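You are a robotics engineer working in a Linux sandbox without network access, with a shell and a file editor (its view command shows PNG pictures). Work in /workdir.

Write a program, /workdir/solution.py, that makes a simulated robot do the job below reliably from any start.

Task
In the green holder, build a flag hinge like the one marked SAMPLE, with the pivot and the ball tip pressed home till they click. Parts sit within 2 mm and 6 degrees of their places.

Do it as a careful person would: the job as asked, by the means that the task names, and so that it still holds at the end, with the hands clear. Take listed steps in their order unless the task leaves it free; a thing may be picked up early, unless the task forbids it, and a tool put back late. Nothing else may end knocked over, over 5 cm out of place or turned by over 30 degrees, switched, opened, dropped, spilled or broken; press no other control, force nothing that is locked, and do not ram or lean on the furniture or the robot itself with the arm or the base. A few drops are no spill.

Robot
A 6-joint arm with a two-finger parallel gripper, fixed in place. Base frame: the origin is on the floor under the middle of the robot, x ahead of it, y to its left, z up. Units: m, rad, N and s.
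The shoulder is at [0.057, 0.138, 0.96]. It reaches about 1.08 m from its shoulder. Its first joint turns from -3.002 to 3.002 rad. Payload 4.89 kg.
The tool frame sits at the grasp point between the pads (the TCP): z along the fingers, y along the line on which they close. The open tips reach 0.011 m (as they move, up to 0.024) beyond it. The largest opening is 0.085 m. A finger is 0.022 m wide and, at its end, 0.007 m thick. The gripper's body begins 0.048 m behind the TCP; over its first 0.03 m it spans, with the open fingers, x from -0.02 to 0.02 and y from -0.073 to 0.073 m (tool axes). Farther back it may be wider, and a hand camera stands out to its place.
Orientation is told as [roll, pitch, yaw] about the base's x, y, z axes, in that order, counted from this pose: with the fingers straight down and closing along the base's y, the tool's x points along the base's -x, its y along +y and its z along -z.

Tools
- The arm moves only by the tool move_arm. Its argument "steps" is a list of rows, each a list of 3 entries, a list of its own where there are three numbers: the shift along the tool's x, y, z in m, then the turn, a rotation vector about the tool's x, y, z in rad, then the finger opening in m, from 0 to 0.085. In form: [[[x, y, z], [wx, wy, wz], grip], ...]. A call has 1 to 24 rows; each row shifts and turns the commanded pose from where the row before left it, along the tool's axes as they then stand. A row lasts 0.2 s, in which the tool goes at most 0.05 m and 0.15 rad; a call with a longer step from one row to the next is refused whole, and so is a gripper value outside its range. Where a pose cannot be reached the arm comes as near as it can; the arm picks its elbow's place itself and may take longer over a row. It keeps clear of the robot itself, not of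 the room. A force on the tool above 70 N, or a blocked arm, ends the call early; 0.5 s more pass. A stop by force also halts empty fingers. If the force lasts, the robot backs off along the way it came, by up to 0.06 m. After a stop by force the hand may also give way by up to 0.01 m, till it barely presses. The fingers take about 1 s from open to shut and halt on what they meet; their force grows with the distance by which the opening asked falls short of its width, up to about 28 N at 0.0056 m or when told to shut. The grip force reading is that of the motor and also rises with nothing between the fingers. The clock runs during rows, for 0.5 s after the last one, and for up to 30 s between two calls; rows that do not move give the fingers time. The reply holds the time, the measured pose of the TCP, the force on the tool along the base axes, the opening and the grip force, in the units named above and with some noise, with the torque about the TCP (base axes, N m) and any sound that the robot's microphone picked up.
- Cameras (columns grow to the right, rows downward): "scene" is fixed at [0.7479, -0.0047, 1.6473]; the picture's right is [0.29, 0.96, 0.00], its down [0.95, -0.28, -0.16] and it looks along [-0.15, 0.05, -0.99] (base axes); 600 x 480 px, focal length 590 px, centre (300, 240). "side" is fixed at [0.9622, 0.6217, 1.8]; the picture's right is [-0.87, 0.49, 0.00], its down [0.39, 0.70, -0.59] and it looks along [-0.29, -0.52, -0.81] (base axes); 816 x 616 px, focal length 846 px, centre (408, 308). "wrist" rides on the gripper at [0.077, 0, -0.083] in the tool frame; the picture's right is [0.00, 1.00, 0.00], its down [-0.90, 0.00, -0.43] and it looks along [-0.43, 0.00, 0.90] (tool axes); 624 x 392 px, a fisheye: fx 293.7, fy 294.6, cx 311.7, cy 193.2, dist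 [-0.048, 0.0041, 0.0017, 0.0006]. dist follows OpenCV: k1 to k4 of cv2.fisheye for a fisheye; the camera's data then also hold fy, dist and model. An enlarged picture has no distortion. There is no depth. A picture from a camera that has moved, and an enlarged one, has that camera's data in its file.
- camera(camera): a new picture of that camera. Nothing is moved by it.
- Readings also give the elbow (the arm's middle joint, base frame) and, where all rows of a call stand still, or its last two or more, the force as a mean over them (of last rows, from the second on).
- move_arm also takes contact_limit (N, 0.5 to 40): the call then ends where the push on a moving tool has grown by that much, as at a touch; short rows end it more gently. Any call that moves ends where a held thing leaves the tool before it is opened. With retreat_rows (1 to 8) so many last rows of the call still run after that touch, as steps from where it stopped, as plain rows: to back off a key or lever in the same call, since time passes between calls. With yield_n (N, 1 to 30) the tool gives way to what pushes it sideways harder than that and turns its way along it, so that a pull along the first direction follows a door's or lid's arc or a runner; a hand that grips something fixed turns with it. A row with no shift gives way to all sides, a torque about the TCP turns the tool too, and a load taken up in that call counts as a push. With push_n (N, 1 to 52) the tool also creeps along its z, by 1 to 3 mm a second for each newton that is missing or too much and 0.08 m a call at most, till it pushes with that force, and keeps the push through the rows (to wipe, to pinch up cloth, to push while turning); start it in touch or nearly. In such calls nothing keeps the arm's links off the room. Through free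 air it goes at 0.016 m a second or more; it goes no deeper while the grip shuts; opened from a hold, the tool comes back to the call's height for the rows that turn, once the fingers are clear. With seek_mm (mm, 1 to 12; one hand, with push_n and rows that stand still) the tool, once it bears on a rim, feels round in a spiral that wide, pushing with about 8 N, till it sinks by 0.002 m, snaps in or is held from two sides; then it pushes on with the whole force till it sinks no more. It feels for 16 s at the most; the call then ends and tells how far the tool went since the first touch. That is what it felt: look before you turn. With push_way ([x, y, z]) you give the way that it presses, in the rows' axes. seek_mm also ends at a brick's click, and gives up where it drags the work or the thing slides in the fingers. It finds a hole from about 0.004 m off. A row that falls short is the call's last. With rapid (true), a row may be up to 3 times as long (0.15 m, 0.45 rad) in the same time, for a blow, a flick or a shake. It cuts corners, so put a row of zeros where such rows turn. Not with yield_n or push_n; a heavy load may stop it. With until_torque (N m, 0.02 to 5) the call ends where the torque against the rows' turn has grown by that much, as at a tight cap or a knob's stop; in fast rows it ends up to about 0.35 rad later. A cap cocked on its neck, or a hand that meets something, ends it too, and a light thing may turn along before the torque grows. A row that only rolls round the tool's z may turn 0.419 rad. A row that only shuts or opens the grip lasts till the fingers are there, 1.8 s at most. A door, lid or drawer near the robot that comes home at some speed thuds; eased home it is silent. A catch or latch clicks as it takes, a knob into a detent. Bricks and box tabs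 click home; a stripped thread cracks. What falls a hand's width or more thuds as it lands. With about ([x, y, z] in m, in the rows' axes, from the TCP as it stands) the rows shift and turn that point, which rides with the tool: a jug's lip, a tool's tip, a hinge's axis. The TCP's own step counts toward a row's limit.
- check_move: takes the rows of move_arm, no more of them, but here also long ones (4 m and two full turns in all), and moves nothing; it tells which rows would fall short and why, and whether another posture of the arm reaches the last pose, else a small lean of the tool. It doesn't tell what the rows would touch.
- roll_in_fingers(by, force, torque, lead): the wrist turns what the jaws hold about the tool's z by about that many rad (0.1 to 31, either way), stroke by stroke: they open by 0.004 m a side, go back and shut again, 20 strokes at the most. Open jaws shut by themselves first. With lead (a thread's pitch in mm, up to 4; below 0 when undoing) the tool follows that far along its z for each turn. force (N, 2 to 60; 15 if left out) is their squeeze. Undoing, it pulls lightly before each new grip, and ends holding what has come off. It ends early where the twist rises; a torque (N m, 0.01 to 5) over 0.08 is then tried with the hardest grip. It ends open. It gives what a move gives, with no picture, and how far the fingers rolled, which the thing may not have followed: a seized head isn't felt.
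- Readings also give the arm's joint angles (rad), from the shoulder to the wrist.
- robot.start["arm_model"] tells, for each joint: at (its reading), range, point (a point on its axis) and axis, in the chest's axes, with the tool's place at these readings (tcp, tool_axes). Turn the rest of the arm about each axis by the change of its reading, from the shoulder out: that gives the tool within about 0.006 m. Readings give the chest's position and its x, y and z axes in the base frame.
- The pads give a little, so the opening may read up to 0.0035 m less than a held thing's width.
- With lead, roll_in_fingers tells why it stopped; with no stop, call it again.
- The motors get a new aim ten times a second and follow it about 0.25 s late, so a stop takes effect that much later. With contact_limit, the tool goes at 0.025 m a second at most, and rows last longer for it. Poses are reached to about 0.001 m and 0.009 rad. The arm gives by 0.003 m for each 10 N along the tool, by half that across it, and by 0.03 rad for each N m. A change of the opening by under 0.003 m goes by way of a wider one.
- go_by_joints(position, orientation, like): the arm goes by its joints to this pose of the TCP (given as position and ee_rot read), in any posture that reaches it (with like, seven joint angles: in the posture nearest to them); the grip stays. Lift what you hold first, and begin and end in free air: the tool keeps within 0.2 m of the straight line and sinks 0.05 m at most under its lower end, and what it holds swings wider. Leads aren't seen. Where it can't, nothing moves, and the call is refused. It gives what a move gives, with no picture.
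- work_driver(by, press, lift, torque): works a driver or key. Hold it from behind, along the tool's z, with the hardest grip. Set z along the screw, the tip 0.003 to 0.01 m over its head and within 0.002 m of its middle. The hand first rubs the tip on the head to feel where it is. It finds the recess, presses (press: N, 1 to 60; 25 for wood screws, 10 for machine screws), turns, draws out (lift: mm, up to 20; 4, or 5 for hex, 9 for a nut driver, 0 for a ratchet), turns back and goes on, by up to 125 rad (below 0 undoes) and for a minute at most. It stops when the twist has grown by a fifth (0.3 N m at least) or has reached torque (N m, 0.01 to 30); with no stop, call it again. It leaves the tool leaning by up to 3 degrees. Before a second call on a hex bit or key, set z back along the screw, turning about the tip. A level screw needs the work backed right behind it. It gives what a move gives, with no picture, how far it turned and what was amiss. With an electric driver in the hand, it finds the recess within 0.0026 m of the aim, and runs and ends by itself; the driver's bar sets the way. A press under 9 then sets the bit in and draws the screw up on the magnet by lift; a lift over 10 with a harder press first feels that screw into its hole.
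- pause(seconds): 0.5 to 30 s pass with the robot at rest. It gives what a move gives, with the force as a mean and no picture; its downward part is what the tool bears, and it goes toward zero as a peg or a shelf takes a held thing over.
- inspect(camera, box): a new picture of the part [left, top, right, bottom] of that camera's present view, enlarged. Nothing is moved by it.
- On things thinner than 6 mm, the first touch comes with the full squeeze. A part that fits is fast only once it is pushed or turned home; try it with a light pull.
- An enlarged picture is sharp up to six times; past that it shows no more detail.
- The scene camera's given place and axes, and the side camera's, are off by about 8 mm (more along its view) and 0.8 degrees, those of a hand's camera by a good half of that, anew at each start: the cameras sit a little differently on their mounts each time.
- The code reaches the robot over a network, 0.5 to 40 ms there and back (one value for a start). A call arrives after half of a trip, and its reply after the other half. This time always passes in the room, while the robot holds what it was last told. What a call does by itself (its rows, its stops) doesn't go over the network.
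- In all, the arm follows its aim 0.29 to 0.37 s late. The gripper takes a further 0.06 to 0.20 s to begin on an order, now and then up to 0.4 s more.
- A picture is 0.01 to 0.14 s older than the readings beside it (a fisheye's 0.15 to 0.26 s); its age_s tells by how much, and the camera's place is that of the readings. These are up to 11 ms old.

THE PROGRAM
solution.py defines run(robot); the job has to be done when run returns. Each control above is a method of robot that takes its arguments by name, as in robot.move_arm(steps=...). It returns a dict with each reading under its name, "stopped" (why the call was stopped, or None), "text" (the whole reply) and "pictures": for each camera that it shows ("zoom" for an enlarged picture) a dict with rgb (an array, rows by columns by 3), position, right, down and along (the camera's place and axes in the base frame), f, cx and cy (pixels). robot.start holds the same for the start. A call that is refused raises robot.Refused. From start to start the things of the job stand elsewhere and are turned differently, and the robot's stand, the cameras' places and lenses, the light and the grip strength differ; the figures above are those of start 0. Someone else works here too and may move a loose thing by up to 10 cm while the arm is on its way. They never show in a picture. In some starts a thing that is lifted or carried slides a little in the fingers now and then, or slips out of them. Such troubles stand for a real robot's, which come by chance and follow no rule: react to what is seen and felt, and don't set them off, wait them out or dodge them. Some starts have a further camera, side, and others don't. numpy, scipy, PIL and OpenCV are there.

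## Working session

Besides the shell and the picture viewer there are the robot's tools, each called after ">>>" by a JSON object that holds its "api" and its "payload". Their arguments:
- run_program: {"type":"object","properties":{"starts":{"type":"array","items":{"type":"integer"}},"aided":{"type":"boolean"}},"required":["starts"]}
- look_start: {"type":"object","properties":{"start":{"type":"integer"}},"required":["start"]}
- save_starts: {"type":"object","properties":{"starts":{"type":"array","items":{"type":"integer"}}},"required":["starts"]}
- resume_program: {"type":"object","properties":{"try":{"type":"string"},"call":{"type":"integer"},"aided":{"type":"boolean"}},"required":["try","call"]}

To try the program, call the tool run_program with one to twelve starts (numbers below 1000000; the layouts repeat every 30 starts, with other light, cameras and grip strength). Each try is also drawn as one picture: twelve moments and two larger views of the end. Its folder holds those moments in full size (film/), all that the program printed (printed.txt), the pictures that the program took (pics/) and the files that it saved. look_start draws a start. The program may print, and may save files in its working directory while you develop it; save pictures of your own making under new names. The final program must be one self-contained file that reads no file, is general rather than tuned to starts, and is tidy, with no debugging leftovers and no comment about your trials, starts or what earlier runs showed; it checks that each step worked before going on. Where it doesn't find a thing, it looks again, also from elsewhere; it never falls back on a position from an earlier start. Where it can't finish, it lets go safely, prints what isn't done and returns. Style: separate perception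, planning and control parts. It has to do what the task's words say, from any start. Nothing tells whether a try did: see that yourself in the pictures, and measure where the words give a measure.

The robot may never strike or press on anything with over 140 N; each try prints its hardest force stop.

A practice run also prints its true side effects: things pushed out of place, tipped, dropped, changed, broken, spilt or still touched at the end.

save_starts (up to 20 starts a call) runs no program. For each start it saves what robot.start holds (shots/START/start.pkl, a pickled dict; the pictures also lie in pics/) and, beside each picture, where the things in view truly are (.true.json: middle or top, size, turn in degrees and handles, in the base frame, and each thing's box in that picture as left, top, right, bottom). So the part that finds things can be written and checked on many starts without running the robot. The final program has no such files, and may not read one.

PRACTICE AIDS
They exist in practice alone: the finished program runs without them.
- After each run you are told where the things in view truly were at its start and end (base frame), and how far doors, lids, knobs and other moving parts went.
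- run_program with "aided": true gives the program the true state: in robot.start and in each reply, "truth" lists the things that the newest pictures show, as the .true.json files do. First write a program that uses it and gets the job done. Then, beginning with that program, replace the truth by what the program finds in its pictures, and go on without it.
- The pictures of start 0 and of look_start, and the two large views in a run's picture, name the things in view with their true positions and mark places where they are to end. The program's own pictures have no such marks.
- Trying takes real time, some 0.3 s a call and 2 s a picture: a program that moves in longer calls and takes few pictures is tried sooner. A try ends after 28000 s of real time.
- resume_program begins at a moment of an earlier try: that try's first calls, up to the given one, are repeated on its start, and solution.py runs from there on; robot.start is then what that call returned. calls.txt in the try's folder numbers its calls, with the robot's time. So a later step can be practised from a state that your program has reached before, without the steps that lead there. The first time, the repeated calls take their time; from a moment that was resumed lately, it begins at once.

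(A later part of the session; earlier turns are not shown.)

```bash
cd /workdir; ls; ls dev; cat dev/mk.sh; cat dev/x_resume.py; cat dev/x_dev.py; wc -l dev/s0*.py
```

```text
__pycache__
dev
pics
runs
shots
solution.py
start0
bak
bak23
bak25
bak31
base.py
g1.py
g2.py
g3.py
g4.py
g5.py
g6.py
geo.py
lg.sh
lib.py
mk.sh
mount0.pkl
off.py
old_job.txt
s00_head.py
s01_models.py
s02_fit.py
s03_find.py
s04_plan.py
s05_arm.py
s06_job.py
sum.sh
t1.py
t10.py
t11.py
t1b.py
t1c.py
t2.py
t3.py
t4.py
t5.py
t6.py
t7.py
t8.py
t9.py
v.py
x_board.py
x_chk.py
x_dev.py
x_drop.py
x_e1.py
x_e2.py
x_e3.py
x_flip.py
x_p.py
x_resume.py
x_slide.py
x_survey.py
x_t1.py
x_tamp.py
#!/bin/bash
# usage: mk.sh [extra files]  -> solution.py
cd /workdir/dev; cat s[0-9][0-9]_*.py "$@" > ../solution.py


# dev test: takes up try 032_start394 after its first washer was let go
_init = Job.__init__
def _init2(s, robot):
    if "wrist" not in robot.start.get("pictures", {}):
        robot.start = robot.camera(camera="wrist")
    _init(s, robot)
    s.eyes.mount.pose = np.array([[0.004942128940899764, -0.8992476281664045, -0.43741202383865446, 0.07330581971891004], [0.99997454147723, 0.0021927720854053845, 0.006790298077820972, -0.0003710554181649432], [-0.005147014565329274, -0.4374344465033334, 0.8992355716125706, -0.08864494267202806], [0.0, 0.0, 0.0, 1.0]])
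    s.holder = Body(HOLDER, pose(turn(np.radians(-89.9) * EZ), [0.8102, -0.0653, 0.7584]))
    s.height = s.holder.at[2] - 0.008; s.fixtures = [s.holder]
    s.built = [seat_of(s.holder, *h) for h in HINGE[:2]]; s.taken = s.felt = True; s.arm.heard = "snap"
Job.__init__ = _init2


# ---- development logging (not part of the final file) ----
import time as _time, pickle as _pickle, re as _re
_print = print
_LOG = []
def print(*a): note(*a)
def note(*a):
    _LOG.append(" ".join(map(str, a)))
    with open("log.txt", "a") as f: f.write(_LOG[-1] + "\n")
_QUIET = True
def show(b): return f"{b.shape.name} {np.round(b.at*1e3,1).tolist()} ax {np.round(b.pose[:3,2],3).tolist()} yaw {np.degrees(heading(b.pose[:3,0])):.1f} q {b.quality:.2f}"
_VIEWS = []; _FITS = []
class _Spy:
    def __init__(s, robot): s.r = robot; s.start = robot.start; s.Refused = robot.Refused; s.n = 0
    def __getattr__(s, name):
        f = getattr(s.r, name)
        def call(**kw):
            r = f(**kw); s.n += 1
            if name != "inspect":
                opts = " ".join(f"{k}={v}" for k, v in kw.items() if k not in ("steps", "push_way"))
                extra = {k: v for k, v in r.items() if k not in ("text", "pictures", "stopped", "clock", "position", "ee_rot", "force", "torque", "gripper_width", "grip_force", "joint angles", "elbow", "chest position", "chest axes", "mean force", "truth", "stops so far", "joints allow a turn about the tool's z of")}
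                note(f"   #{s.n} t{r.get('clock')} {name.replace('move_arm','')}[{len(kw.get('steps', []))}] {opts or ''} p{np.round(np.array(r.get('position'))*1e3,1).tolist()} F{r.get('mean force', r.get('force'))} w{r.get('gripper_width')} g{r.get('grip_force')} {r['stopped'] or ''} {extra or ''}")
            else: note(f"   #{s.n} view {len(_VIEWS)} rss {_rss()}")
            return r
        return call
_look = Eyes.look
def _look2(s, *a):
    v = _look(s, *a); v.index = len(_VIEWS); _VIEWS.append(dict(jpg=cv2.imencode(".png", v.rgb)[1], f=v.f, cx=v.centre[0] + .5, cy=v.centre[1] + .5, tool=v.tool, w=v.opening)); _MOUNT[:] = [v.mount]; _dump(); return v
_MOUNT = []
def _dump(always=False):
    if always or len(_VIEWS) % 5 == 3 or True: _pickle.dump(dict(views=_VIEWS, fits=_FITS, mount=_MOUNT[0].pose if _MOUNT else None), open("views.pkl", "wb"))
Eyes.look = _look2
_fit = fit
def fit(views, start, doubt, others=(), **kw):
    b = _fit(views, start, doubt, others, **kw)
    if len(kw.get("reaches", [0])) and kw.get("reaches", [0])[0] < 4:
        _LAST.append(b)
    return b
_LAST = []
def _finder(name):
    f = globals()[name]
    def g(views, body, *a):
        _LAST.clear(); r = f(views, body, *a); vs = views if isinstance(views, list) else [views]
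        b = max(_LAST, key=lambda x: x.quality) if r is None else r.within(vs[0].tool) if name == "find_held" else r
        ref = body.within(vs[0].tool) if name == "find_held" else body
        note("      " + name, [v.index for v in vs], "NONE" if r is None else "", show(b), "moved", np.round((b.at - ref.at) * 1e3, 1).tolist(), f"{np.degrees(gap(b.pose, ref.pose)[1]):.0f}deg")
        _FITS.extend((v.index, b.shape.name, b.pose.copy(), v.outline(b, a[0] if a else ())[1]) for v in vs)
        return r
    globals()[name] = g
for _n in ("find_again", "find_held", "find_over"): _finder(_n)
def _wrap(name):
    f = getattr(Job, name)
    def g(s, *a, **k):
        t = _time.process_time()
        note(">", name, *[x.name if isinstance(x, Shape) else show(x) for x in a if isinstance(x, (Shape, Body))])
        try: r = f(s, *a, **k)
        except Trouble as e:
            if not getattr(e, 'noted', 0): note('!!', e); e.noted = 1
            raise
        if name == "search":
            for b in s.things(): note("      ", show(b))
        if name == "calibrate":
            e = inverse(NOMINAL_MOUNT) @ s.eyes.mount.pose; note("      mount", np.round(e[:3, 3] * 1e3, 2), np.round(np.degrees(turn_vector(e[:3, :3])), 2), show(s.holder))
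        if _time.process_time() - t > 3: note("<", name, f"{_time.process_time() - t:.0f}s")
        return r
    setattr(Job, name, g)
for _n in [n for n in vars(Job) if n not in ("things", "room", "go", "overview", "missing", "find", "rise_to", "next_seat", "look_at", "promise", "check_grip", "look_over", "views_of", "holds_threaded", "locate", "has_clicked", "build", "do") and not n.startswith("_") and callable(getattr(Job, n))]: _wrap(_n)
_plan_handling = plan_handling
def plan_handling(room, holder, part, goal, start):
    t = _time.process_time(); g, p = _plan_handling(room, holder, part, goal, start)
    T = part.pose @ g.tool
    note("      plan", "goal" if p is goal else "bench", f"cost {g.cost:.2f} snug {g.snug} tool z {np.round(T[:3,2],2).tolist()} y {np.round(T[:3,1],2).tolist()} {_time.process_time()-t:.1f}s")
    return g, p
_run = run
def run(robot):
    import faulthandler; faulthandler.enable(open("fault.txt", "w"))
    try:
        _run(_Spy(robot))
    finally:
        _dump(True)
        _print(_LOG[-1][:200])
   297 dev/s00_head.py
   134 dev/s01_models.py
   282 dev/s02_fit.py
   376 dev/s03_find.py
   458 dev/s04_plan.py
   121 dev/s05_arm.py
   520 dev/s06_job.py
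  2188 total
```

```bash
cd /workdir/dev; cat s06_job.py
```

```text
# ======================================================================================
# The job
# ======================================================================================

USUAL_BENCH = 0.75      # where the search for the bench top begins
PATIENCE = 12           # how many mishaps with one part it takes to give up
SWEEPS = ((0.83, 0.38), (0.72, 0.38), (0.87, 0.3))     # distance from the robot, height of the hand
LEAF_TOLERANCE = np.radians(2.5)
STRADDLE = 0.0125       # a finger opening that lets the pivot pass, but nothing that is threaded on it


class Job:
    """Keeps track of what stands where, and builds the hinge part by part."""

    def __init__(self, robot):
        self.arm = Arm(robot)
        self.eyes = Eyes(robot, self.arm)
        self.height = USUAL_BENCH
        self.holder = None
        self.fixtures = []      # the holder and the sample
        self.loose = []         # boards, and parts that are not built in yet
        self.built = []         # the hinge so far, from the bottom up
        self.held = None        # the part in the hand, in the tool frame
        self.taken = False      # whether the next part has been in the hand,
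        self.felt = False       # and whether it was felt to go into its place
        self.surveys = 0
        self.first_views = []   # the bench when it was first looked over,
        self.first_found = []   # and the loose things on it then
        self.searched = []      # where close looks were taken since a part was last picked up

    def things(self, without=None):
        return [body for body in (*self.fixtures, *self.loose, *self.built) if body is not without]

    def room(self, without=None):
        return Room(self.height, self.things(without))

    def go(self, tool):
        opening = self.arm.opening if self.held else self.arm.order
        self.arm.travel(plan_way(self.room(), self.arm.aim, tool, opening, self.held))

    def rise_to(self, height):
        """Lifts the hand, with what it holds, to a height above the bench."""
        self.arm.rise(self.height + height - lowest(self.arm.tool, self.arm.opening, self.held))

    def look_at(self, point, radius, yaw, lean):
        self.go(plan_view(self.room(), point, yaw, 0.22, lean, floor=0.125))
        return self.eyes.look(point, radius)

    # ---- finding things ----

    def overview(self, bearing, distance, height):
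        """A view of the bench from above, at a bearing and a distance from the robot."""
        point = distance * level(bearing) + self.height * EZ
        self.go(aimed(point - 0.07 * level(bearing) + height * EZ, bearing))
        return self.eyes.look(point, 0.225)

    def find_holder(self, distance, height):
        """Sweeps the bench from above until the holder is found."""
        views = []
        for bearing in (0, -0.25, 0.25, 0.5, -0.5, 0.75, -0.75, 1.0, -1.0, 1.25, -1.25):
            views.append(self.overview(bearing, distance, height))
            layers = Layers(views[-3:], 0.85 * level(bearing) + self.height * EZ, 0.35)
            holder = surest(borne_out(views, layers.guesses(HOLDER, 3), [], 0.4))
            if holder and len(views) > 1:
                return holder
        raise Trouble("the green holder was not found")

    def calibrate(self, holder):
        """Measures the holder and the camera's mount from several sides."""
        out, room = heading(holder.at), Room(self.height, [])
        views, holders = [], []
        for yaw, lean, aside in ((0, -0.3, 0), (0, 0.3, 0.25), (1.3, 0, -0.3), (2.4, -0.2, 0.2),
                                 (-1.3, 0, 0.3), (-2.4, -0.2, -0.2)):
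            self.go(plan_view(room, holder.middle, out + yaw, 0.3, lean, aside, floor=0.18))
            view = self.eyes.look(holder.middle, 0.07)
            guess = best_shift([view], holder, lattice((0.02, 0.02, 0.008), 1.3 * MM, view.eye[:3, :3]))
            seen = fit([view], guess, Doubt(0.01, 0.03))
            if seen.quality > 0.45:
                views.append(view)
                holders.append(seen)
        if len(views) < 4:
            raise Trouble("the holder could not be measured")
        self.holder = calibrate(views, holders, self.eyes.mount)
        self.height = self.holder.at[2] - HOLDER_FLOOR * MM
        self.fixtures = [self.holder]

    def missing(self):
        """The shapes that should be lying about and have not been found, the plainest first."""
        order = [PARTS_BOARD, PEG_BOARD, LONG, SHORT, PIVOT, RACE, WASHER, TIP]
        shapes = [PARTS_BOARD, PEG_BOARD, *(shape for shape, _ in HINGE[len(self.built):])]
        for body in self.loose:
            shapes.remove(body.shape)
        return sorted(shapes, key=order.index)

    def look_closer(self, hint):
        """The part that is near a hint, in whatever pose close views from three sides show it."""
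        self.searched.append(hint.middle)
        centre, half = np.array([*hint.middle[:2], self.height]), hint.radius + 0.035
        views, others = [], self.things()
        for side in (-0.9, 0, 0.9):
            with contextlib.suppress(NoWay):
                views.append(self.look_at(hint.middle, half, heading(centre) + side, -0.1))
        if len(views) < 2:
            return None
        guesses = Layers(views, centre, half, self.first_views).poses(hint.shape, 12, others)
        found = surest(borne_out(views, guesses, others, 0.35, self.first_views))
        found = found and find_again(views, found, others)
        if found is None or found.skin()[:, 2].min() < self.height - 3.5 * MM:
            return None
        return found if found.shape not in SMALL or found.quality > 0.62 else None

    def promise(self, hint):
        """How much a hint is worth a close look; less for each that was taken there before."""
        looks = sum(np.linalg.norm(hint.middle - spot) < 0.03 for spot in self.searched)
        return hint.quality - 0.06 * looks

    def find(self, shape, views, layers):
        """A missing thing: at its usual place, at its first one, or wherever else it shows."""
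        others, enough = self.things(), 0.55 if shape in ROUND else 0.42
        usual = [place for board in self.loose if board.shape is PARTS_BOARD
                 for place in places_on(views, board, shape, others)]
        found = surest(borne_out(views, usual, others, 0.5))
        if found:
            return found
        first = [body for body in self.first_found if body.shape is shape]
        guesses = layers.guesses(shape, 8, others)
        elsewhere = 0.7 if first and shape in PARTS else enough
        found = surest(borne_out(views, first, others, enough + 0.1)
                       + borne_out(views, guesses, others, elsewhere, self.first_views))
        if shape is PIVOT and usual:    # it may be caught askew in the mouth of its socket
            with contextlib.suppress(NoWay):
                found = found or self.look_over(usual[0])
        for hint in sorted(guesses, key=self.promise, reverse=True)[:2 if shape in PARTS else 0]:
            found = found or self.look_closer(hint)
        return found

    def search(self, views):
        """Adds the missing things that the views show."""
        centre = self.holder.at - 0.06 * level(heading(self.holder.at)) - HOLDER_FLOOR * MM * EZ
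        layers = Layers(views, centre, np.abs(self.holder.pose[:2, :2]) @ [0.58, 0.3], self.first_views)
        if len(self.fixtures) == 1 and not self.first_views:
            sample = surest(borne_out(views, layers.guesses(SAMPLE, 6), self.fixtures, 0.4))
            self.fixtures += [sample] if sample else []
        for shape in self.missing():
            found = self.find(shape, views, layers)
            self.loose += [found] if found else []

    def take_stock(self):
        """Looks over the bench until the boards and the loose parts are all found."""
        out, views = heading(self.holder.at), []
        for distance, height in SWEEPS:
            self.surveys += 1
            bearings = out + np.array([-0.56, -0.33, -0.11, 0.11, 0.33]) + 0.11 * (self.surveys % 2 == 0)
            if heading(self.arm.tool[:3, 3]) > out:
                bearings = bearings[::-1]
            views += [self.overview(bearing, distance, height) for bearing in bearings]
            self.search(views)
            if not self.missing():
                if not self.first_views:
                    self.first_views = views[:5]
                    self.first_found = [Body(body.shape, body.pose) for body in self.loose]
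                return

    # ---- checking the hinge ----

    def next_seat(self):
        return seat_of(self.holder, *HINGE[len(self.built)])

    def count_in(self, seat):
        self.built.append(seat)
        self.taken = self.felt = False

    def views_of(self, seat):
        """Two slanted views of a seat and of the space over it."""
        out = heading(self.holder.pose[:3, 1] * np.sign(self.holder.pose[:3, 1] @ self.holder.at))
        sides = (0.7, -0.7) if self.arm.tool[:3, 1] @ level(out) < 0 else (-0.7, 0.7)
        point = seat.middle + 0.02 * EZ
        return [self.look_at(point, seat.radius + 0.04, out + side, -0.25) for side in sides]

    def look_over(self, seat):
        """The part that is at or over a seat; else None."""
        others = [body for body in self.things()
                  if body.shape is not seat.shape or gap(body.pose, seat.pose)[0] > 0]
        return find_over(self.views_of(seat), seat, others)

    def check_base(self):
        """Makes sure that the short wing still stands in the holder; alone, it can be put back."""
        wing = self.built[0]
        if refit(self.views_of(wing), wing, self.things(without=wing)).quality < 0.35:
            if len(self.built) == 1:
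                self.built, self.taken, self.felt = [], False, False
            raise Trouble("the short wing is no longer in the holder")

    def has_clicked(self):
        """Whether one snap joint more has been heard to take than the hinge has so far."""
        return self.arm.clicks > sum(body.shape in PRESSED for body in self.built)

    def review(self):
        """Looks whether the next part is in the hinge, and presses it home if it needs that.

        A part that is caught on top of the hinge counts as loose again.
        """
        seat = self.next_seat()
        seen = self.look_over(seat)
        done = seen and is_over(seen, seat, 3 * MM)
        if seat.shape in PRESSED:
            if seen and is_over(seen, seat, 8 * MM) and not self.has_clicked():
                self.press_home(seen, seat)
                seen = self.look_over(seat)
            done = self.has_clicked() or (seen and is_over(seen, seat, 2 * MM))
        elif seen and not done and is_threaded(seen, self.holder):
            done = self.press_home(seen, seat)
            if not done:
                raise Trouble(f"the {seat.shape.name} sticks on the pivot")
        if done:
            self.count_in(seat)
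        elif seen:
            self.loose.append(seen)
            self.felt = False

    def true_up(self):
        """Sees to it that the long wing's leaf lies opposite the short one."""
        index = [shape for shape, _ in HINGE].index(LONG)
        seat = seat_of(self.holder, *HINGE[index])
        for _ in range(4):
            seen = self.look_over(seat)
            if seen is None:
                raise Trouble("the long wing is not seen in the hinge")
            if angle_between(seen.pose[:3, 0], seat.pose[:3, 0]) < LEAF_TOLERANCE:
                self.built[index] = seat
                return
            self.built[index] = Body(LONG, pose(frame(EZ, seen.pose[:3, 0]), seat.at))
            self.swing(self.built[index], seat)
            self.built[index] = seat
        raise Trouble("the long wing does not stay opposite the short one")

    # ---- picking up ----

    def check_surroundings(self, view):
        """Follows small shifts of the loose things in a view; larger ones call for a new survey."""
        for body in self.loose:
            skin = body.skin()
            if np.mean(view.inside(view.project(skin)) & view.unhidden(skin, ())) > 0.7:
                seen = find_again([view], body, self.things(without=body))
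                if seen is None:
                    raise Trouble(f"the {body.shape.name} is not where it was")
                if np.hypot(*(seen.middle - body.middle)[:2]) > 2.5 * MM:
                    body.pose = shifted(seen.pose, (body.middle - seen.middle) * EZ)

    def locate(self, part, views):
        """Adds a close view of a part to the views, and measures the part in them."""
        views.append(self.eyes.look(part.middle, part.radius + 0.008))
        others = self.things(without=part)
        seen = find_again(views, part, others)
        if seen is None or rated(views[-1:], seen, others).evidence < -20:
            seen = find_again(views[-1:], part, others)
        if seen is None:
            raise Trouble(f"the {part.shape.name} is not where it was")
        sunk = self.room(part).floor(seen.at) - seen.at[2] if is_flat(seen) else 0
        part.pose = shifted(seen.pose, max(sunk, 0) * EZ)

    def stand_off(self, part, grasp, clear):
        """Brings the hand over a part, with the fingers out of the camera's way if there is room."""
        tool, wide = standoff(part, grasp, clear), min(grasp.opening + 0.02, WIDEST)
        self.arm.order = wide if self.room().admits(tool, wide, 3 * MM) else grasp.opening
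        self.go(tool)

    def approach(self, part, goal):
        """Comes up to a part, measures it on the way, and returns a grasp and a place for it.

        The handling is planned anew whenever the part proves to lie otherwise than it was planned for.
        """
        def plan():
            return *plan_handling(self.room(part), self.holder, part, goal, self.arm.aim), part.pose

        views = []
        grasp, place, planned_for = plan()
        self.stand_off(part, grasp, 0.08)
        self.check_surroundings(self.eyes.look(part.middle, 0.1))
        self.locate(part, views)
        holds_good = not grasp.snug and is_near(part.pose, planned_for, 4 * MM, 0.15)
        for _ in range(3):
            if not holds_good:
                grasp, place, planned_for = plan()
            self.stand_off(part, grasp, 0.012)
            self.locate(part, views)
            holds_good = is_near(part.pose, planned_for, 8 * MM, 0.3)
            if holds_good:
                return grasp, place
        raise Trouble(f"it is not clear how the {part.shape.name} lies")

    def pick_up(self, part, grasp):
        """Takes hold of a part and lifts it off whatever it sits on."""
        self.arm.order = grasp.opening
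        higher = max(self.room(part).top(part.middle) - part.skin()[:, 2].max(), 0)
        tool, before = part.pose @ grasp.tool, standoff(part, grasp, higher + 0.004)
        self.arm.move(before)
        tips = finger_reach(grasp.opening) * EZ
        self.arm.align(tips, carry(before, tips), (0.45 if grasp.snug else 0.7) * MM)
        length, beyond = (tool[:3, 3] - self.arm.tool[:3, 3]) @ tool[:3, 2], 2.5 * MM * grasp.snug
        if self.arm.creep(tool[:3, 2], length + beyond, 5) - beyond > 2 * MM:
            raise Trouble(f"the fingers met something beside the {part.shape.name}")
        self.arm.grip(0)
        self.taken = True
        fits = grasp.rough or -4 * MM < self.arm.opening - grasp.width < 2.5 * MM
        if not (fits and self.arm.holds_something):
            raise Trouble(f"the fingers missed the {part.shape.name}")
        self.loose = [body for body in self.loose if body is not part]
        self.held, gripped = part.within(inverse(self.arm.tool)), self.arm.opening
        self.searched = []
        self.arm.shift(max(self.room().top(part.at) + 0.012 - part.at[2], 0.035) * EZ, 0.01)
        if self.arm.opening < gripped - 2 * MM and not grasp.rough:
            self.let_down()
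            raise Trouble(f"the {part.shape.name} has slid in the fingers")

    # ---- setting down ----

    def measure_held(self):
        body = self.held.within(self.arm.tool)
        seen = find_held(self.eyes.look(body.middle, body.radius + 0.02), self.held)
        if seen is None:
            raise Trouble(f"the {body.shape.name} is not seen in the fingers")
        self.held = seen

    def holds_threaded(self):
        return is_threaded(self.held.within(self.arm.tool), self.holder)

    def line_up(self, place, offset, measured):
        """Brings the held part to just over a place; returns the pose that it is to take there."""
        shape, opening = self.held.shape, self.arm.opening + 0.01
        for attempt in range(5):
            _, target = plan_placing(self.room(), self.held, opening, place, self.arm.aim)
            if target is None:
                break
            rise = place.entry - Body(shape, target).skin()[:, 2].min()
            hover = shifted(target, (rise + HOVER) * EZ) @ inverse(self.held.pose)
            if (measured or attempt) and is_near(self.arm.tool, hover, 0.012, 0.12):
                over = shifted(target, (rise + 0.004) * EZ + offset)
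                self.arm.move(over @ inverse(self.held.pose))
                self.arm.align(self.held.at, over[:3, 3], (0.35 if shape is SHORT else 0.5) * MM)
                return target
            self.go(hover)
            self.measure_held()
        raise Trouble(f"there is no way to set the {shape.name} down")

    def set_down(self, place):
        """Lowers the held part until it is at its place, and lifts it for a new try if it catches."""
        shape = self.held.shape
        for attempt, nudge in enumerate((0, 0, 1.2, -1.2, 2.2, -2.2)):
            offset = nudge * MM * unit(self.arm.tool[:3, 0] * [1, 1, 0])
            if shape is SHORT:
                offset = (nudge / 3 - 0.6) * MM * self.holder.pose[:3, 0]
            target = self.line_up(place, offset, measured=attempt > 0)
            start = self.arm.tool[2, 3]
            length = start - letting_go(self.held, target, self.arm.opening + 0.01)[2, 3]
            beyond = 0 if shape in RINGS else 4 * MM
            left = self.arm.creep(-EZ, length + beyond, 5) - beyond
            if left < (8 if shape in PRESSED else 2) * MM or self.holds_threaded():
                return Body(shape, target)
            self.arm.shift((start + HOVER - 0.004 - self.arm.tool[2, 3]) * EZ, 0.01)
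            self.measure_held()
        raise Trouble(f"the {shape.name} does not go into its place")

    def press(self, forces):
        """Pushes down, ever harder, until a little after the click or until the fingers slide on."""
        start = self.arm.tool[2, 3]
        for force in forces:
            clicked = self.has_clicked()
            self.arm.push(-EZ, force, 6)
            if clicked or self.arm.tool[2, 3] < start - 9 * MM:
                break
        self.arm.push(-EZ, 2, 4)

    def press_home(self, part, seat):
        """Presses on a part in the hinge with the finger tips; returns whether they got it to its seat."""
        opening, forces = (0, (10, 15, 20, 25, 30, 30)) if part.shape in PRESSED else (STRADDLE, (5, 10, 15))
        top = np.array([*self.holder.at[:2], max(body.skin()[:, 2].max() for body in (part, *self.built))])
        tips, end = finger_reach(opening) * EZ, seat.skin()[:, 2].max()
        self.arm.order = opening
        self.go(poised(top + 0.02 * EZ, opening))
        self.arm.align(tips, top + 0.015 * EZ, 0.6 * MM)
        start = self.arm.tool[2, 3]
        if self.arm.creep(-EZ, carry(self.arm.tool, tips)[2] - end + 3 * MM, 5) > MM:
            self.press(forces)
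        left = carry(self.arm.tool, tips)[2] - end
        self.arm.shift(4 * MM * EZ)
        self.arm.grip(0.03)
        self.arm.shift((start - self.arm.tool[2, 3]) * EZ)
        return abs(left) < 2 * MM

    def swing(self, wing, seat):
        """Takes the long wing's leaf between the fingers and turns it about the pivot to its seat."""
        grip = min((aimed(LEAF_GRIP * MM + finger_reach(0) * EZ, yaw) for yaw in (0, np.pi)),
                   key=lambda tool: abs(roll(seat.pose @ tool)))
        self.arm.order = 0.024
        self.go(shifted(wing.pose @ grip, 0.05 * EZ))
        if self.arm.creep(-EZ, 0.05, 5) > 3 * MM:
            raise Trouble("the fingers met something beside the long wing's leaf")
        self.arm.grip(0.006)
        self.arm.travel([[between(wing.pose, seat.pose, share) @ grip for share in np.linspace(0, 1, 12)]])
        self.arm.grip(0.016)
        self.arm.shift(0.05 * EZ)

    def release(self, body):
        """Opens the fingers a little and draws them up until they are clear of the part."""
        self.arm.grip(self.arm.opening + 0.01)
        self.held = None
        top = max(body.skin()[:, 2].max(), self.room().top(body.at))
        self.arm.shift(max(top + 0.012 - lowest(self.arm.tool, self.arm.opening), 0.02) * EZ)

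    def let_down(self):
        """Lowers the held part, however it hangs, until it rests on something, and lets it go."""
        self.arm.creep(-EZ, lowest(self.arm.tool, self.arm.opening) - self.height, 3)
        self.release(self.held.within(self.arm.tool))

    def put_aside(self, spot=None):
        """Lets the held part down on a free spot of the bench; turned as it is, if no spot is given."""
        body, room = self.held.within(self.arm.tool), self.room()
        spot = spot or place_on_bench(room, self.holder, body.shape, [body.pose[:3, :3]], body.middle, True)
        _, target = plan_placing(room, self.held, self.arm.opening + 0.01, spot, self.arm.aim)
        if target is not None:
            self.go(shifted(target, HOVER * EZ) @ inverse(self.held.pose))
        self.let_down()

    def add_next(self):
        """Takes the next part to the hinge, or to a spot from which it can be taken there."""
        seat = self.next_seat()
        if self.felt and seat.shape in self.missing():
            self.count_in(seat)     # it went in, and it is nowhere else
            return
        parts = [body for body in self.loose if body.shape is seat.shape]
        if not parts:
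            raise Trouble(f"the {seat.shape.name} was not found")
        part, goal = max(parts, key=lambda body: body.at[2]), place_in_hinge(seat, self.holder.at[2])
        grasp, place = self.approach(part, goal)
        self.pick_up(part, grasp)
        if grasp.rough:
            self.put_aside(place)
            raise Trouble(f"the {seat.shape.name} had to be laid in the open first")
        placed = self.set_down(place)
        self.felt = place is goal
        if self.felt and seat.shape in PRESSED:
            self.press((8, 12, 15, 15))
        self.release(placed)
        if place is not goal:
            self.loose.append(placed)
            return
        self.review()
        if self.felt:
            raise Trouble(f"the {seat.shape.name} is not seen in the hinge")

    # ---- the whole ----

    def clear_hand(self):
        """Sets down what the hand still holds, opens it, and draws it up out of the way."""
        if self.held and self.arm.holds_something and not self.holds_threaded():
            try:
                self.arm.rise(0.02)
                self.put_aside()
            except Trouble:
                self.arm.creep(-EZ, lowest(self.arm.tool, self.arm.opening) - self.height, 3)
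        self.held = None
        self.arm.grip(max(self.arm.opening + 0.01, 0.03))
        self.rise_to(0.14)

    def take_bearings(self, attempt):
        """Frees the hand and finds out where everything is now."""
        self.clear_hand()
        self.loose = []
        if self.holder is None:
            self.arm.grip(WIDEST)
            self.calibrate(self.find_holder(*SWEEPS[attempt % len(SWEEPS)]))
        if self.built:
            self.check_base()
        if self.taken:
            self.review()
        if len(self.built) < len(HINGE):
            self.take_stock()

    def build(self):
        for _ in range(3 * len(HINGE)):
            if len(self.built) == len(HINGE):
                self.true_up()
                return
            self.add_next()
        raise Trouble("the parts do not stay in their places")

    def do(self):
        """Builds the hinge, looking anew after each mishap; returns whether it is finished."""
        mishaps = []        # how many parts were built in at each
        while mishaps.count(len(self.built)) < PATIENCE:
            try:
                self.take_bearings(len(mishaps))
                self.build()
                return True
            except (Trouble, ValueError, cv2.error) as trouble:     # a picture or a fit may be degenerate
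                print(f"Mishap: {trouble}.")
                mishaps.append(len(self.built))
        return False

    def withdraw(self):
        try:
            self.clear_hand()
            self.rise_to(0.25)
        except Trouble as trouble:
            print(f"The hand could not be drawn back: {trouble}.")


def run(robot):
    job = Job(robot)
    try:
        finished = job.do()
    finally:
        job.withdraw()
    if finished:
        print("The hinge is built.")
    else:
        left = [shape.name for shape, _ in HINGE[len(job.built):]]
        print(f"Not done: fitting the {', '.join(left)}." if left else "Not done: truing up the long wing.")
```

```bash
cd /workdir/dev; cat s00_head.py s01_models.py
```

```text
"""Builds a flag hinge in the green holder.

From the bottom up the hinge is: short wing, pivot (pressed home), washer, ball race, washer,
long wing (its leaf opposite the short one) and ball tip (pressed home).

The file has five parts: geometry and part models, perception, planning, control, and the job.
Lengths are in metres; a pose is a 4 x 4 matrix in the robot's base frame.
"""
import contextlib
import functools
import itertools

import cv2
import numpy as np
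from scipy import ndimage
from scipy.optimize import least_squares
from scipy.spatial.transform import Rotation

MM = 1e-3
EX, EY, EZ = np.eye(3)


class Trouble(Exception):
    """A step did not work out; the caller may look again and retry."""


class NoWay(Trouble):
    """A move could not be planned; nothing has moved."""


# ======================================================================================
# Geometry and part models
# ======================================================================================

def unit(v):
    v = np.asarray(v, float)
    return v / np.maximum(np.linalg.norm(v, axis=-1, keepdims=True), 1e-12)


def turn(vector):
    """Rotation matrix of a rotation vector."""
    return cv2.Rodrigues(np.array(vector, float))[0]


def turn_vector(rotation):
    return Rotation.from_matrix(rotation).as_rotvec()


def pose(rotation=None, at=(0, 0, 0)):
    out = np.eye(4)
    if rotation is not None:
        out[:3, :3] = rotation
    out[:3, 3] = at
    return out


def inverse(p):
    return pose(p[:3, :3].T, -p[:3, :3].T @ p[:3, 3])


def carry(p, points):
    """The points, given in the frame p, in the frame that p is given in."""
    return np.asarray(points, float) @ p[:3, :3].T + p[:3, 3]


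def shifted(p, by):
    return pose(p[:3, :3], p[:3, 3] + by)


def frame(z, x):
    """Rotation with this z axis whose x axis is as near to x as can be."""
    z = unit(z)
    x = unit(np.asarray(x, float) - z * np.dot(x, z))
    return np.column_stack([x, np.cross(z, x), z])


def level(angle):
    return np.array([np.cos(angle), np.sin(angle), 0.0])


def heading(v):
    return float(np.arctan2(v[1], v[0]))


def angle_between(a, b):
    return float(np.arccos(np.clip(np.dot(unit(a), unit(b)), -1, 1)))


def tilt(p):
    return angle_between(p[:3, 2], EZ)


def gap(a, b):
    """Distance and angle between two poses."""
    return (float(np.linalg.norm(a[:3, 3] - b[:3, 3])),
            float(np.linalg.norm(turn_vector(a[:3, :3].T @ b[:3, :3]))))


def is_near(a, b, distance, angle):
    return all(np.less(gap(a, b), (distance, angle)))


def between(a, b, share):
    rotation = a[:3, :3] @ turn(share * turn_vector(a[:3, :3].T @ b[:3, :3]))
    return pose(rotation, a[:3, 3] + share * (b[:3, 3] - a[:3, 3]))


class Shape:
    """A rigid thing in its own frame, described in millimetres.

    It holds sampled edges with the normals of the faces that meet there, turned surfaces whose
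    outlines depend on the viewpoint, and convex solids for hiding edges and keeping clear.
    """

    def __init__(self, name, spacing=1.5):
        self.name = name
        self.spacing = spacing
        self.edges = np.zeros((0, 4, 3))    # point, tangent and two face normals
        self.sharp = np.zeros(0, bool)      # a rounded edge shows only as an outline
        self.cones = []                     # r0, z0, r1, z1 about the z axis
        self.balls = []                     # radius, height of the centre
        self.solids = []                    # outward normals, offsets, centre, bounding radius
        self.skin = np.zeros((0, 3))        # points spread over the surface

    def _add_edges(self, points, tangents, first, second, sharp=True):
        self.sharp = np.append(self.sharp, [sharp] * len(points))
        rows = np.broadcast_arrays(points * MM, unit(tangents), unit(first), unit(second))
        self.edges = np.concatenate([self.edges, np.stack(rows, axis=1)])

    def _add_solid(self, normals, offsets, skin):
        centre = (skin.min(0) + skin.max(0)) / 2
        radius = np.linalg.norm(skin - centre, axis=1).max()
        self.solids.append((np.array(normals, float), np.array(offsets, float) * MM,
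                            centre * MM, radius * MM))
        self.skin = np.concatenate([self.skin, skin * MM])

    def line(self, a, b, first, second):
        a, b = np.array(a, float), np.array(b, float)
        count = max(2, round(np.linalg.norm(b - a) / self.spacing))
        share = (np.arange(count)[:, None] + 0.5) / count
        self._add_edges(a + share * (b - a), b - a, first, second)
        return self

    def circle(self, radius, centre, first, second, axis=EZ, sharp=True):
        """A round edge; the face normals are given as (outward, along the axis)."""
        count = max(10, round(2 * np.pi * radius / (0.7 * self.spacing)))
        angles = (np.arange(count) + 0.5) * 2 * np.pi / count
        out = np.column_stack([np.cos(angles), np.sin(angles), 0 * angles]) @ frame(axis, EX).T
        self._add_edges(np.array(centre, float) + radius * out, np.cross(axis, out),
                        first[0] * out + first[1] * axis, second[0] * out + second[1] * axis, sharp)
        return self

    def rod(self, radius, z0, z1, x=0.0, y=0.0):
        """A solid cylinder along z."""
        out = np.array([level(a) for a in np.arange(16) * np.pi / 8])
        heights = np.linspace(z0, z1, int((z1 - z0) / 6) + 2)
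        skin = np.concatenate([radius * out + [x, y, z] for z in heights])
        self._add_solid([*out, EZ, -EZ], [*(radius + out @ [x, y, 0]), z1, -z0], skin)
        return self

    def block(self, xs, ys, zs):
        """A solid box."""
        axes = [np.linspace(a, b, int((b - a) / 6) + 2) for a, b in (xs, ys, zs)]
        grid = np.stack(np.meshgrid(*axes), -1).reshape(-1, 3)
        low, high = np.array([xs, ys, zs], float).T
        outer = (np.isclose(grid, low) | np.isclose(grid, high)).any(axis=1)
        self._add_solid([*np.eye(3), *-np.eye(3)], [*high, *-low], grid[outer])
        return self

    def box(self, xs, ys, zs, without=()):
        """A solid box with its edges, less those of the faces named like '-z' in without."""
        spans = np.array([xs, ys, zs], float)
        for i, j in ((0, 1), (0, 2), (1, 2)):
            for u, v in itertools.product((0, 1), repeat=2):
                if {"-+"[u] + "xyz"[i], "-+"[v] + "xyz"[j]} & set(without):
                    continue
                ends = spans.T.copy()
                ends[:, i], ends[:, j] = spans[i, u], spans[j, v]
                self.line(*ends, np.eye(3)[i] * (2 * u - 1), np.eye(3)[j] * (2 * v - 1))
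        return self.block(xs, ys, zs)

    def turned(self, profile, rounded=False):
        """The edges and outlines of a profile of (radius, z), run with the material on its left."""
        profile = np.array(profile, float)
        steps = np.diff(profile, axis=0)
        normals = unit(np.column_stack([steps[:, 1], -steps[:, 0]]))
        for i in range(1, len(profile) - 1):
            first, second = normals[i - 1:i + 1]
            sharp = not rounded or min(first[0], second[0]) < 0.5
            self.circle(profile[i, 0], (0, 0, profile[i, 1]), first, second, sharp=sharp)
        for i, step in enumerate(steps):
            if step[1] > 2.5:
                self.cones.append(np.concatenate(profile[i:i + 2]) * MM)
        return self

    def ball(self, radius, z):
        self.balls.append((radius * MM, z * MM))
        out = unit([d for d in itertools.product((-1, 0, 1), repeat=3) if any(d)])
        self._add_solid(out, 0.96 * radius + out[:, 2] * z, radius * out + [0, 0, z])
        return self

    def bounds(self):
        """The middle of the finished shape and its radius about that."""
        middle = (self.skin.min(0) + self.skin.max(0)) / 2
        return middle, float(np.linalg.norm(self.skin - middle, axis=1).max())

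    def outline(self, eye):
        """Points and tangents of the edges and outlines that face an eye in the shape's frame."""
        rays = unit(eye - self.edges[:, 0])
        faces = np.einsum("ij,ikj->ik", rays, self.edges[:, 2:])
        facing = (faces.max(axis=1) > 0.06) & (self.sharp | (faces.min(axis=1) < 0))
        points, tangents = [self.edges[facing, 0]], [self.edges[facing, 1]]
        away, bearing = np.hypot(eye[0], eye[1]), heading(eye)
        for r0, z0, r1, z1 in self.cones:
            grazing = r0 + (r1 - r0) * (eye[2] - z0) / (z1 - z0)
            if abs(grazing) < 0.95 * away:
                count = max(2, round((z1 - z0) / MM / self.spacing))
                share = (np.arange(count)[:, None] + 0.5) / count
                for side in (-1, 1):
                    out = level(bearing + side * np.arccos(grazing / away))
                    a, b = r0 * out + z0 * EZ, r1 * out + z1 * EZ
                    points.append(a + share * (b - a))
                    tangents.append(np.tile(unit(b - a), (count, 1)))
        for radius, z in self.balls:
            ray = eye - z * EZ
            sine = radius / np.linalg.norm(ray)
            axes = frame(ray, np.cross(ray, [0.3, 0.5, 0.1]))
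            angles = np.arange(0, 2 * np.pi, 0.7 * self.spacing * MM / radius)
            out = np.column_stack([np.cos(angles), np.sin(angles)]) @ axes[:, :2].T
            points.append(z * EZ + radius * (sine * axes[:, 2] + np.sqrt(1 - sine ** 2) * out))
            tangents.append(np.cross(axes[:, 2], out))
        return np.concatenate(points), np.concatenate(tangents)

    def hides(self, points, eye, shrink):
        """Which points the solids, made smaller by shrink, hide from the eye (own frame)."""
        hidden = np.zeros(len(points), bool)
        rays = eye - points
        for normals, offsets, centre, radius in self.solids:
            if (normals @ eye - offsets).max() < 12 * MM:
                continue    # the camera's own housing
            near = np.flatnonzero(np.linalg.norm(np.cross(unit(rays), centre - points), axis=1) < radius)
            room = offsets - shrink - points[near] @ normals.T
            rate = rays[near] @ normals.T
            limit = room / np.where(np.abs(rate) < 1e-12, 1e-12, rate)
            enter = np.where(rate <= -1e-12, limit, 0).max(axis=1, initial=0)
            leave = np.where(rate > -1e-12, limit, 1).min(axis=1, initial=1)
            hidden[near[enter < leave]] = True
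        return hidden

    def distance(self, points):
        """Lower bound of each point's distance from the solids (own frame); negative inside."""
        return np.min([(points @ n.T - d).max(axis=1) for n, d, _, _ in self.solids], axis=0)


class Body:
    """A shape at a pose.

    If it was fitted to pictures, so many points of its outline should be visible in them, and
    its quality is the share of those at which they do show an edge.
    """

    def __init__(self, shape, where, quality=0.0, visible=0):
        self.shape, self.pose, self.quality, self.visible = shape, where, quality, visible

    @property
    def evidence(self):
        """How much the pictures speak for this pose; parts that it would hide count for nothing."""
        return (self.quality - 0.4) * self.visible

    @property
    def at(self):
        return self.pose[:3, 3]

    @property
    def middle(self):
        return carry(self.pose, self.shape.bounds[0])

    @property
    def radius(self):
        return self.shape.bounds[1]

    def skin(self):
        return carry(self.pose, self.shape.skin)

    def distance(self, points):
        return self.shape.distance(carry(inverse(self.pose), points))

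    def turned(self, vector, about):
        """The body turned by a rotation vector about a point, both given in its own frame."""
        rotation = turn(vector)
        return Body(self.shape, self.pose @ pose(rotation, about - rotation @ about))

    def within(self, outer):
        """The body, given in the frame outer, in the frame that outer is given in."""
        return Body(self.shape, outer @ self.pose, self.quality, self.visible)


KNUCKLE = 46            # height of a wing's knuckle, mm
BORE_FLOOR = 12         # height of the bottom of the short wing's blind bore, mm
PIVOT_LENGTH = 105
SHAFT = 95              # length of the pivot's thick part, mm
BOARD_TOP = 10          # thickness of the wooden boards, mm
HOLDER_FLOOR = 8        # thickness of the holder's base, mm
HOLDER_WALL = 16


def wing_shape(name, length, leaf, holes, blind):
    """Knuckle along z from its lower end, leaf along x."""
    mouth = [(6.25, KNUCKLE), (5.25, KNUCKLE - 1), (5.25, KNUCKLE - 2)]
    foot = [(0, 0)] if blind else [(r, KNUCKLE - z) for r, z in mouth[::-1]]
    shape = Shape(name).turned([*foot, (10, 0), (10, KNUCKLE), *mouth]).rod(10, 0, KNUCKLE)
    shape.box((10, length), (-2, 2), leaf, without=["-x"])
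    for (x, z), side in itertools.product(holes, (-1, 1)):
        shape.circle(2.9, (x, 2 * side, z), (0, side), (0, side), EY)
    if blind:
        shape.circle(10, (0, 0, BORE_FLOOR), (1, 0), (1, 0))
    return shape


def ring_shape(name, radius, height):
    profile = [(5.25, 1), (5.8, 0), (radius, 0), (radius, height), (5.8, height), (5.25, height - 1)]
    return Shape(name, 1.0).turned(profile).rod(radius, 0, height)


def pivot_shape():
    shape = Shape("pivot").rod(5, 0, SHAFT).rod(3.5, SHAFT, PIVOT_LENGTH)
    shape.turned([(0, 0), (3.8, 0), (5, 1.2), (5, SHAFT - 1), (4.3, SHAFT), (0, SHAFT)], rounded=True)
    return shape.turned([(3.5, SHAFT), (3.5, 103.7), (2.3, PIVOT_LENGTH), (0, PIVOT_LENGTH)], rounded=True)


def tip_shape():
    shape = Shape("ball tip", 1.0).turned([(3.7, 1), (4.4, 0), (10, 0), (10, 9.7), (8, 11.2)])
    return shape.rod(10, 0, 10).ball(9, 21.3)


def holder_shape():
    """Origin on the floor of the pocket under the knuckle's axis, x along the leaf's slot."""
    shape = Shape("holder", 2.0).box((-41.8, 79.8), (-23.8, 23.8), (-HOLDER_FLOOR, 0))
    wall = (0, HOLDER_WALL + 0.2)
    for side in (-1, 1):
        shape.box((-10.25, 10.25), sorted((12.4 * side, 18 * side)), wall, without=["-z"])
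        shape.box((22.3, 48.4), sorted((4.35 * side, 18 * side)), wall, without=["-z"])
        shape.box(sorted((19 + 31.5 * side, 19 + 37 * side)), (-18, 18), wall, without=["-z"])
        for x0, x1 in ((-18, 10), (22, 56)):
            shape.line((x0, 18 * side, 0), (x1, 18 * side, 0), side * EY, side * EY)
        shape.line((19 + 37 * side, -18, 0), (19 + 37 * side, 18, 0), side * EX, side * EX)
        bolt = [[19 + 50.1 * side, 0, 4] + 6.1 * level(np.pi * (2 * i + 1) / 6) for i in range(7)]
        for a, b in itertools.pairwise(bolt):
            shape.line(a, b, EZ, EZ)
        shape.rod(6, 0, 4, x=19 + 50.1 * side)
    return shape


RING_PEGS = [(-46, -22, 20), (0, -22, 20), (46, -22, 20)]     # seats on the parts board, mm
PIVOT_SOCKET = (-35, 27, BOARD_TOP)


def parts_board_shape():
    shape = Shape("parts board", 3.0).box((-70, 70), (-50, 50), (0, BOARD_TOP), without=["-z"])
    shape.box((-50, -20), (12, 42), (BOARD_TOP, 45.3), without=["-z"])
    for x, y, z in RING_PEGS:
        shape.rod(7, BOARD_TOP, z, x, y)
    return shape


def peg_board_shape():
    """Origin on the bench under the board's one peg."""
    shape = Shape("peg board", 3.0).box((-97, 27), (-74, 26), (0, BOARD_TOP), without=["-z"])
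    return shape.turned([(4.5, BOARD_TOP), (4.5, 36), (0, 36)]).rod(4.5, BOARD_TOP, 36)


def sample_shape():
    """Origin on the bench under the hinge's axis, x along the short wing's leaf."""
    foot = 30
    shape = Shape("sample", 3.0).box((-80, 57), (-20, 20), (0, foot), without=["-z"])
    shape.turned([(10, foot), (10, foot + 116), (8, foot + 117.5)]).rod(10, foot, foot + 116)
    shape.box((10, 48), (-2, 2), (foot, foot + 46), without=["-x", "-z"])
    shape.box((-78, -10), (-2, 2), (foot + 64, foot + 102), without=["+x"])
    return shape.ball(9, foot + 127.3)


SHORT = wing_shape("short wing", 48, (0, KNUCKLE), [(34.2, 12), (34.2, 34)], blind=True)
LONG = wing_shape("long wing", 78, (4, 42), [(30.2, 23), (64.4, 13), (64.4, 33)], blind=False)
WASHER = ring_shape("washer", 9.85, 3)
RACE = ring_shape("ball race", 10, 7.6)
PIVOT = pivot_shape()
TIP = tip_shape()
HOLDER = holder_shape()
PARTS_BOARD = parts_board_shape()
PEG_BOARD = peg_board_shape()
SAMPLE = sample_shape()
WINGS = (SHORT, LONG)
RINGS = (WASHER, RACE)
SMALL = (*RINGS, TIP)
ROUND = (*SMALL, PIVOT)
PRESSED = (PIVOT, TIP)
PARTS = (*WINGS, *ROUND)

# The hinge from the bottom up: each part with the height of its lower end in the holder, mm.
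HINGE = [(SHORT, 0), (PIVOT, BORE_FLOOR), (WASHER, 46), (RACE, 49), (WASHER, 57), (LONG, 60),
         (TIP, 107)]

WIDEST = 0.085          # largest finger opening
PAD = 11                # half the width of a finger, mm


def finger_reach(opening):
    """How far the finger tips stand out beyond the TCP."""
    return np.sqrt(57.15 ** 2 - max(opening / MM / 2 - 6.2, 0) ** 2) * MM - 33.15 * MM


@functools.lru_cache(maxsize=None)
def hand_shape(opening_mm):
    """The gripper with its camera and the last link of the arm, in the tool frame."""
    tip, half = finger_reach(opening_mm * MM) / MM, opening_mm / 2
    shape = Shape("hand")
    for side in (-1, 1):
        def across(inner, outer):
            return sorted((side * inner, side * outer))
        shape.block((-PAD, PAD), across(half, half + 7), (tip - 38, tip))
        shape.block((-8, 8), across(half + 7, half + 13), (tip - 38, tip - 7))
        shape.block((-18, 18), across(half + 2, half + 29), (tip - 56, tip - 38))
    shape.block((-20, 20), (-58 - half * 0.4, 58 + half * 0.4), (-100, -48))
    shape.block((-55, -30), (-16, 16), (-126, -84)).block((38, 101), (-16, 16), (-132, -84))
    return shape.rod(40, -215, -100)


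def hand(tool, opening):
    return Body(hand_shape(round(opening / MM)), tool)
```

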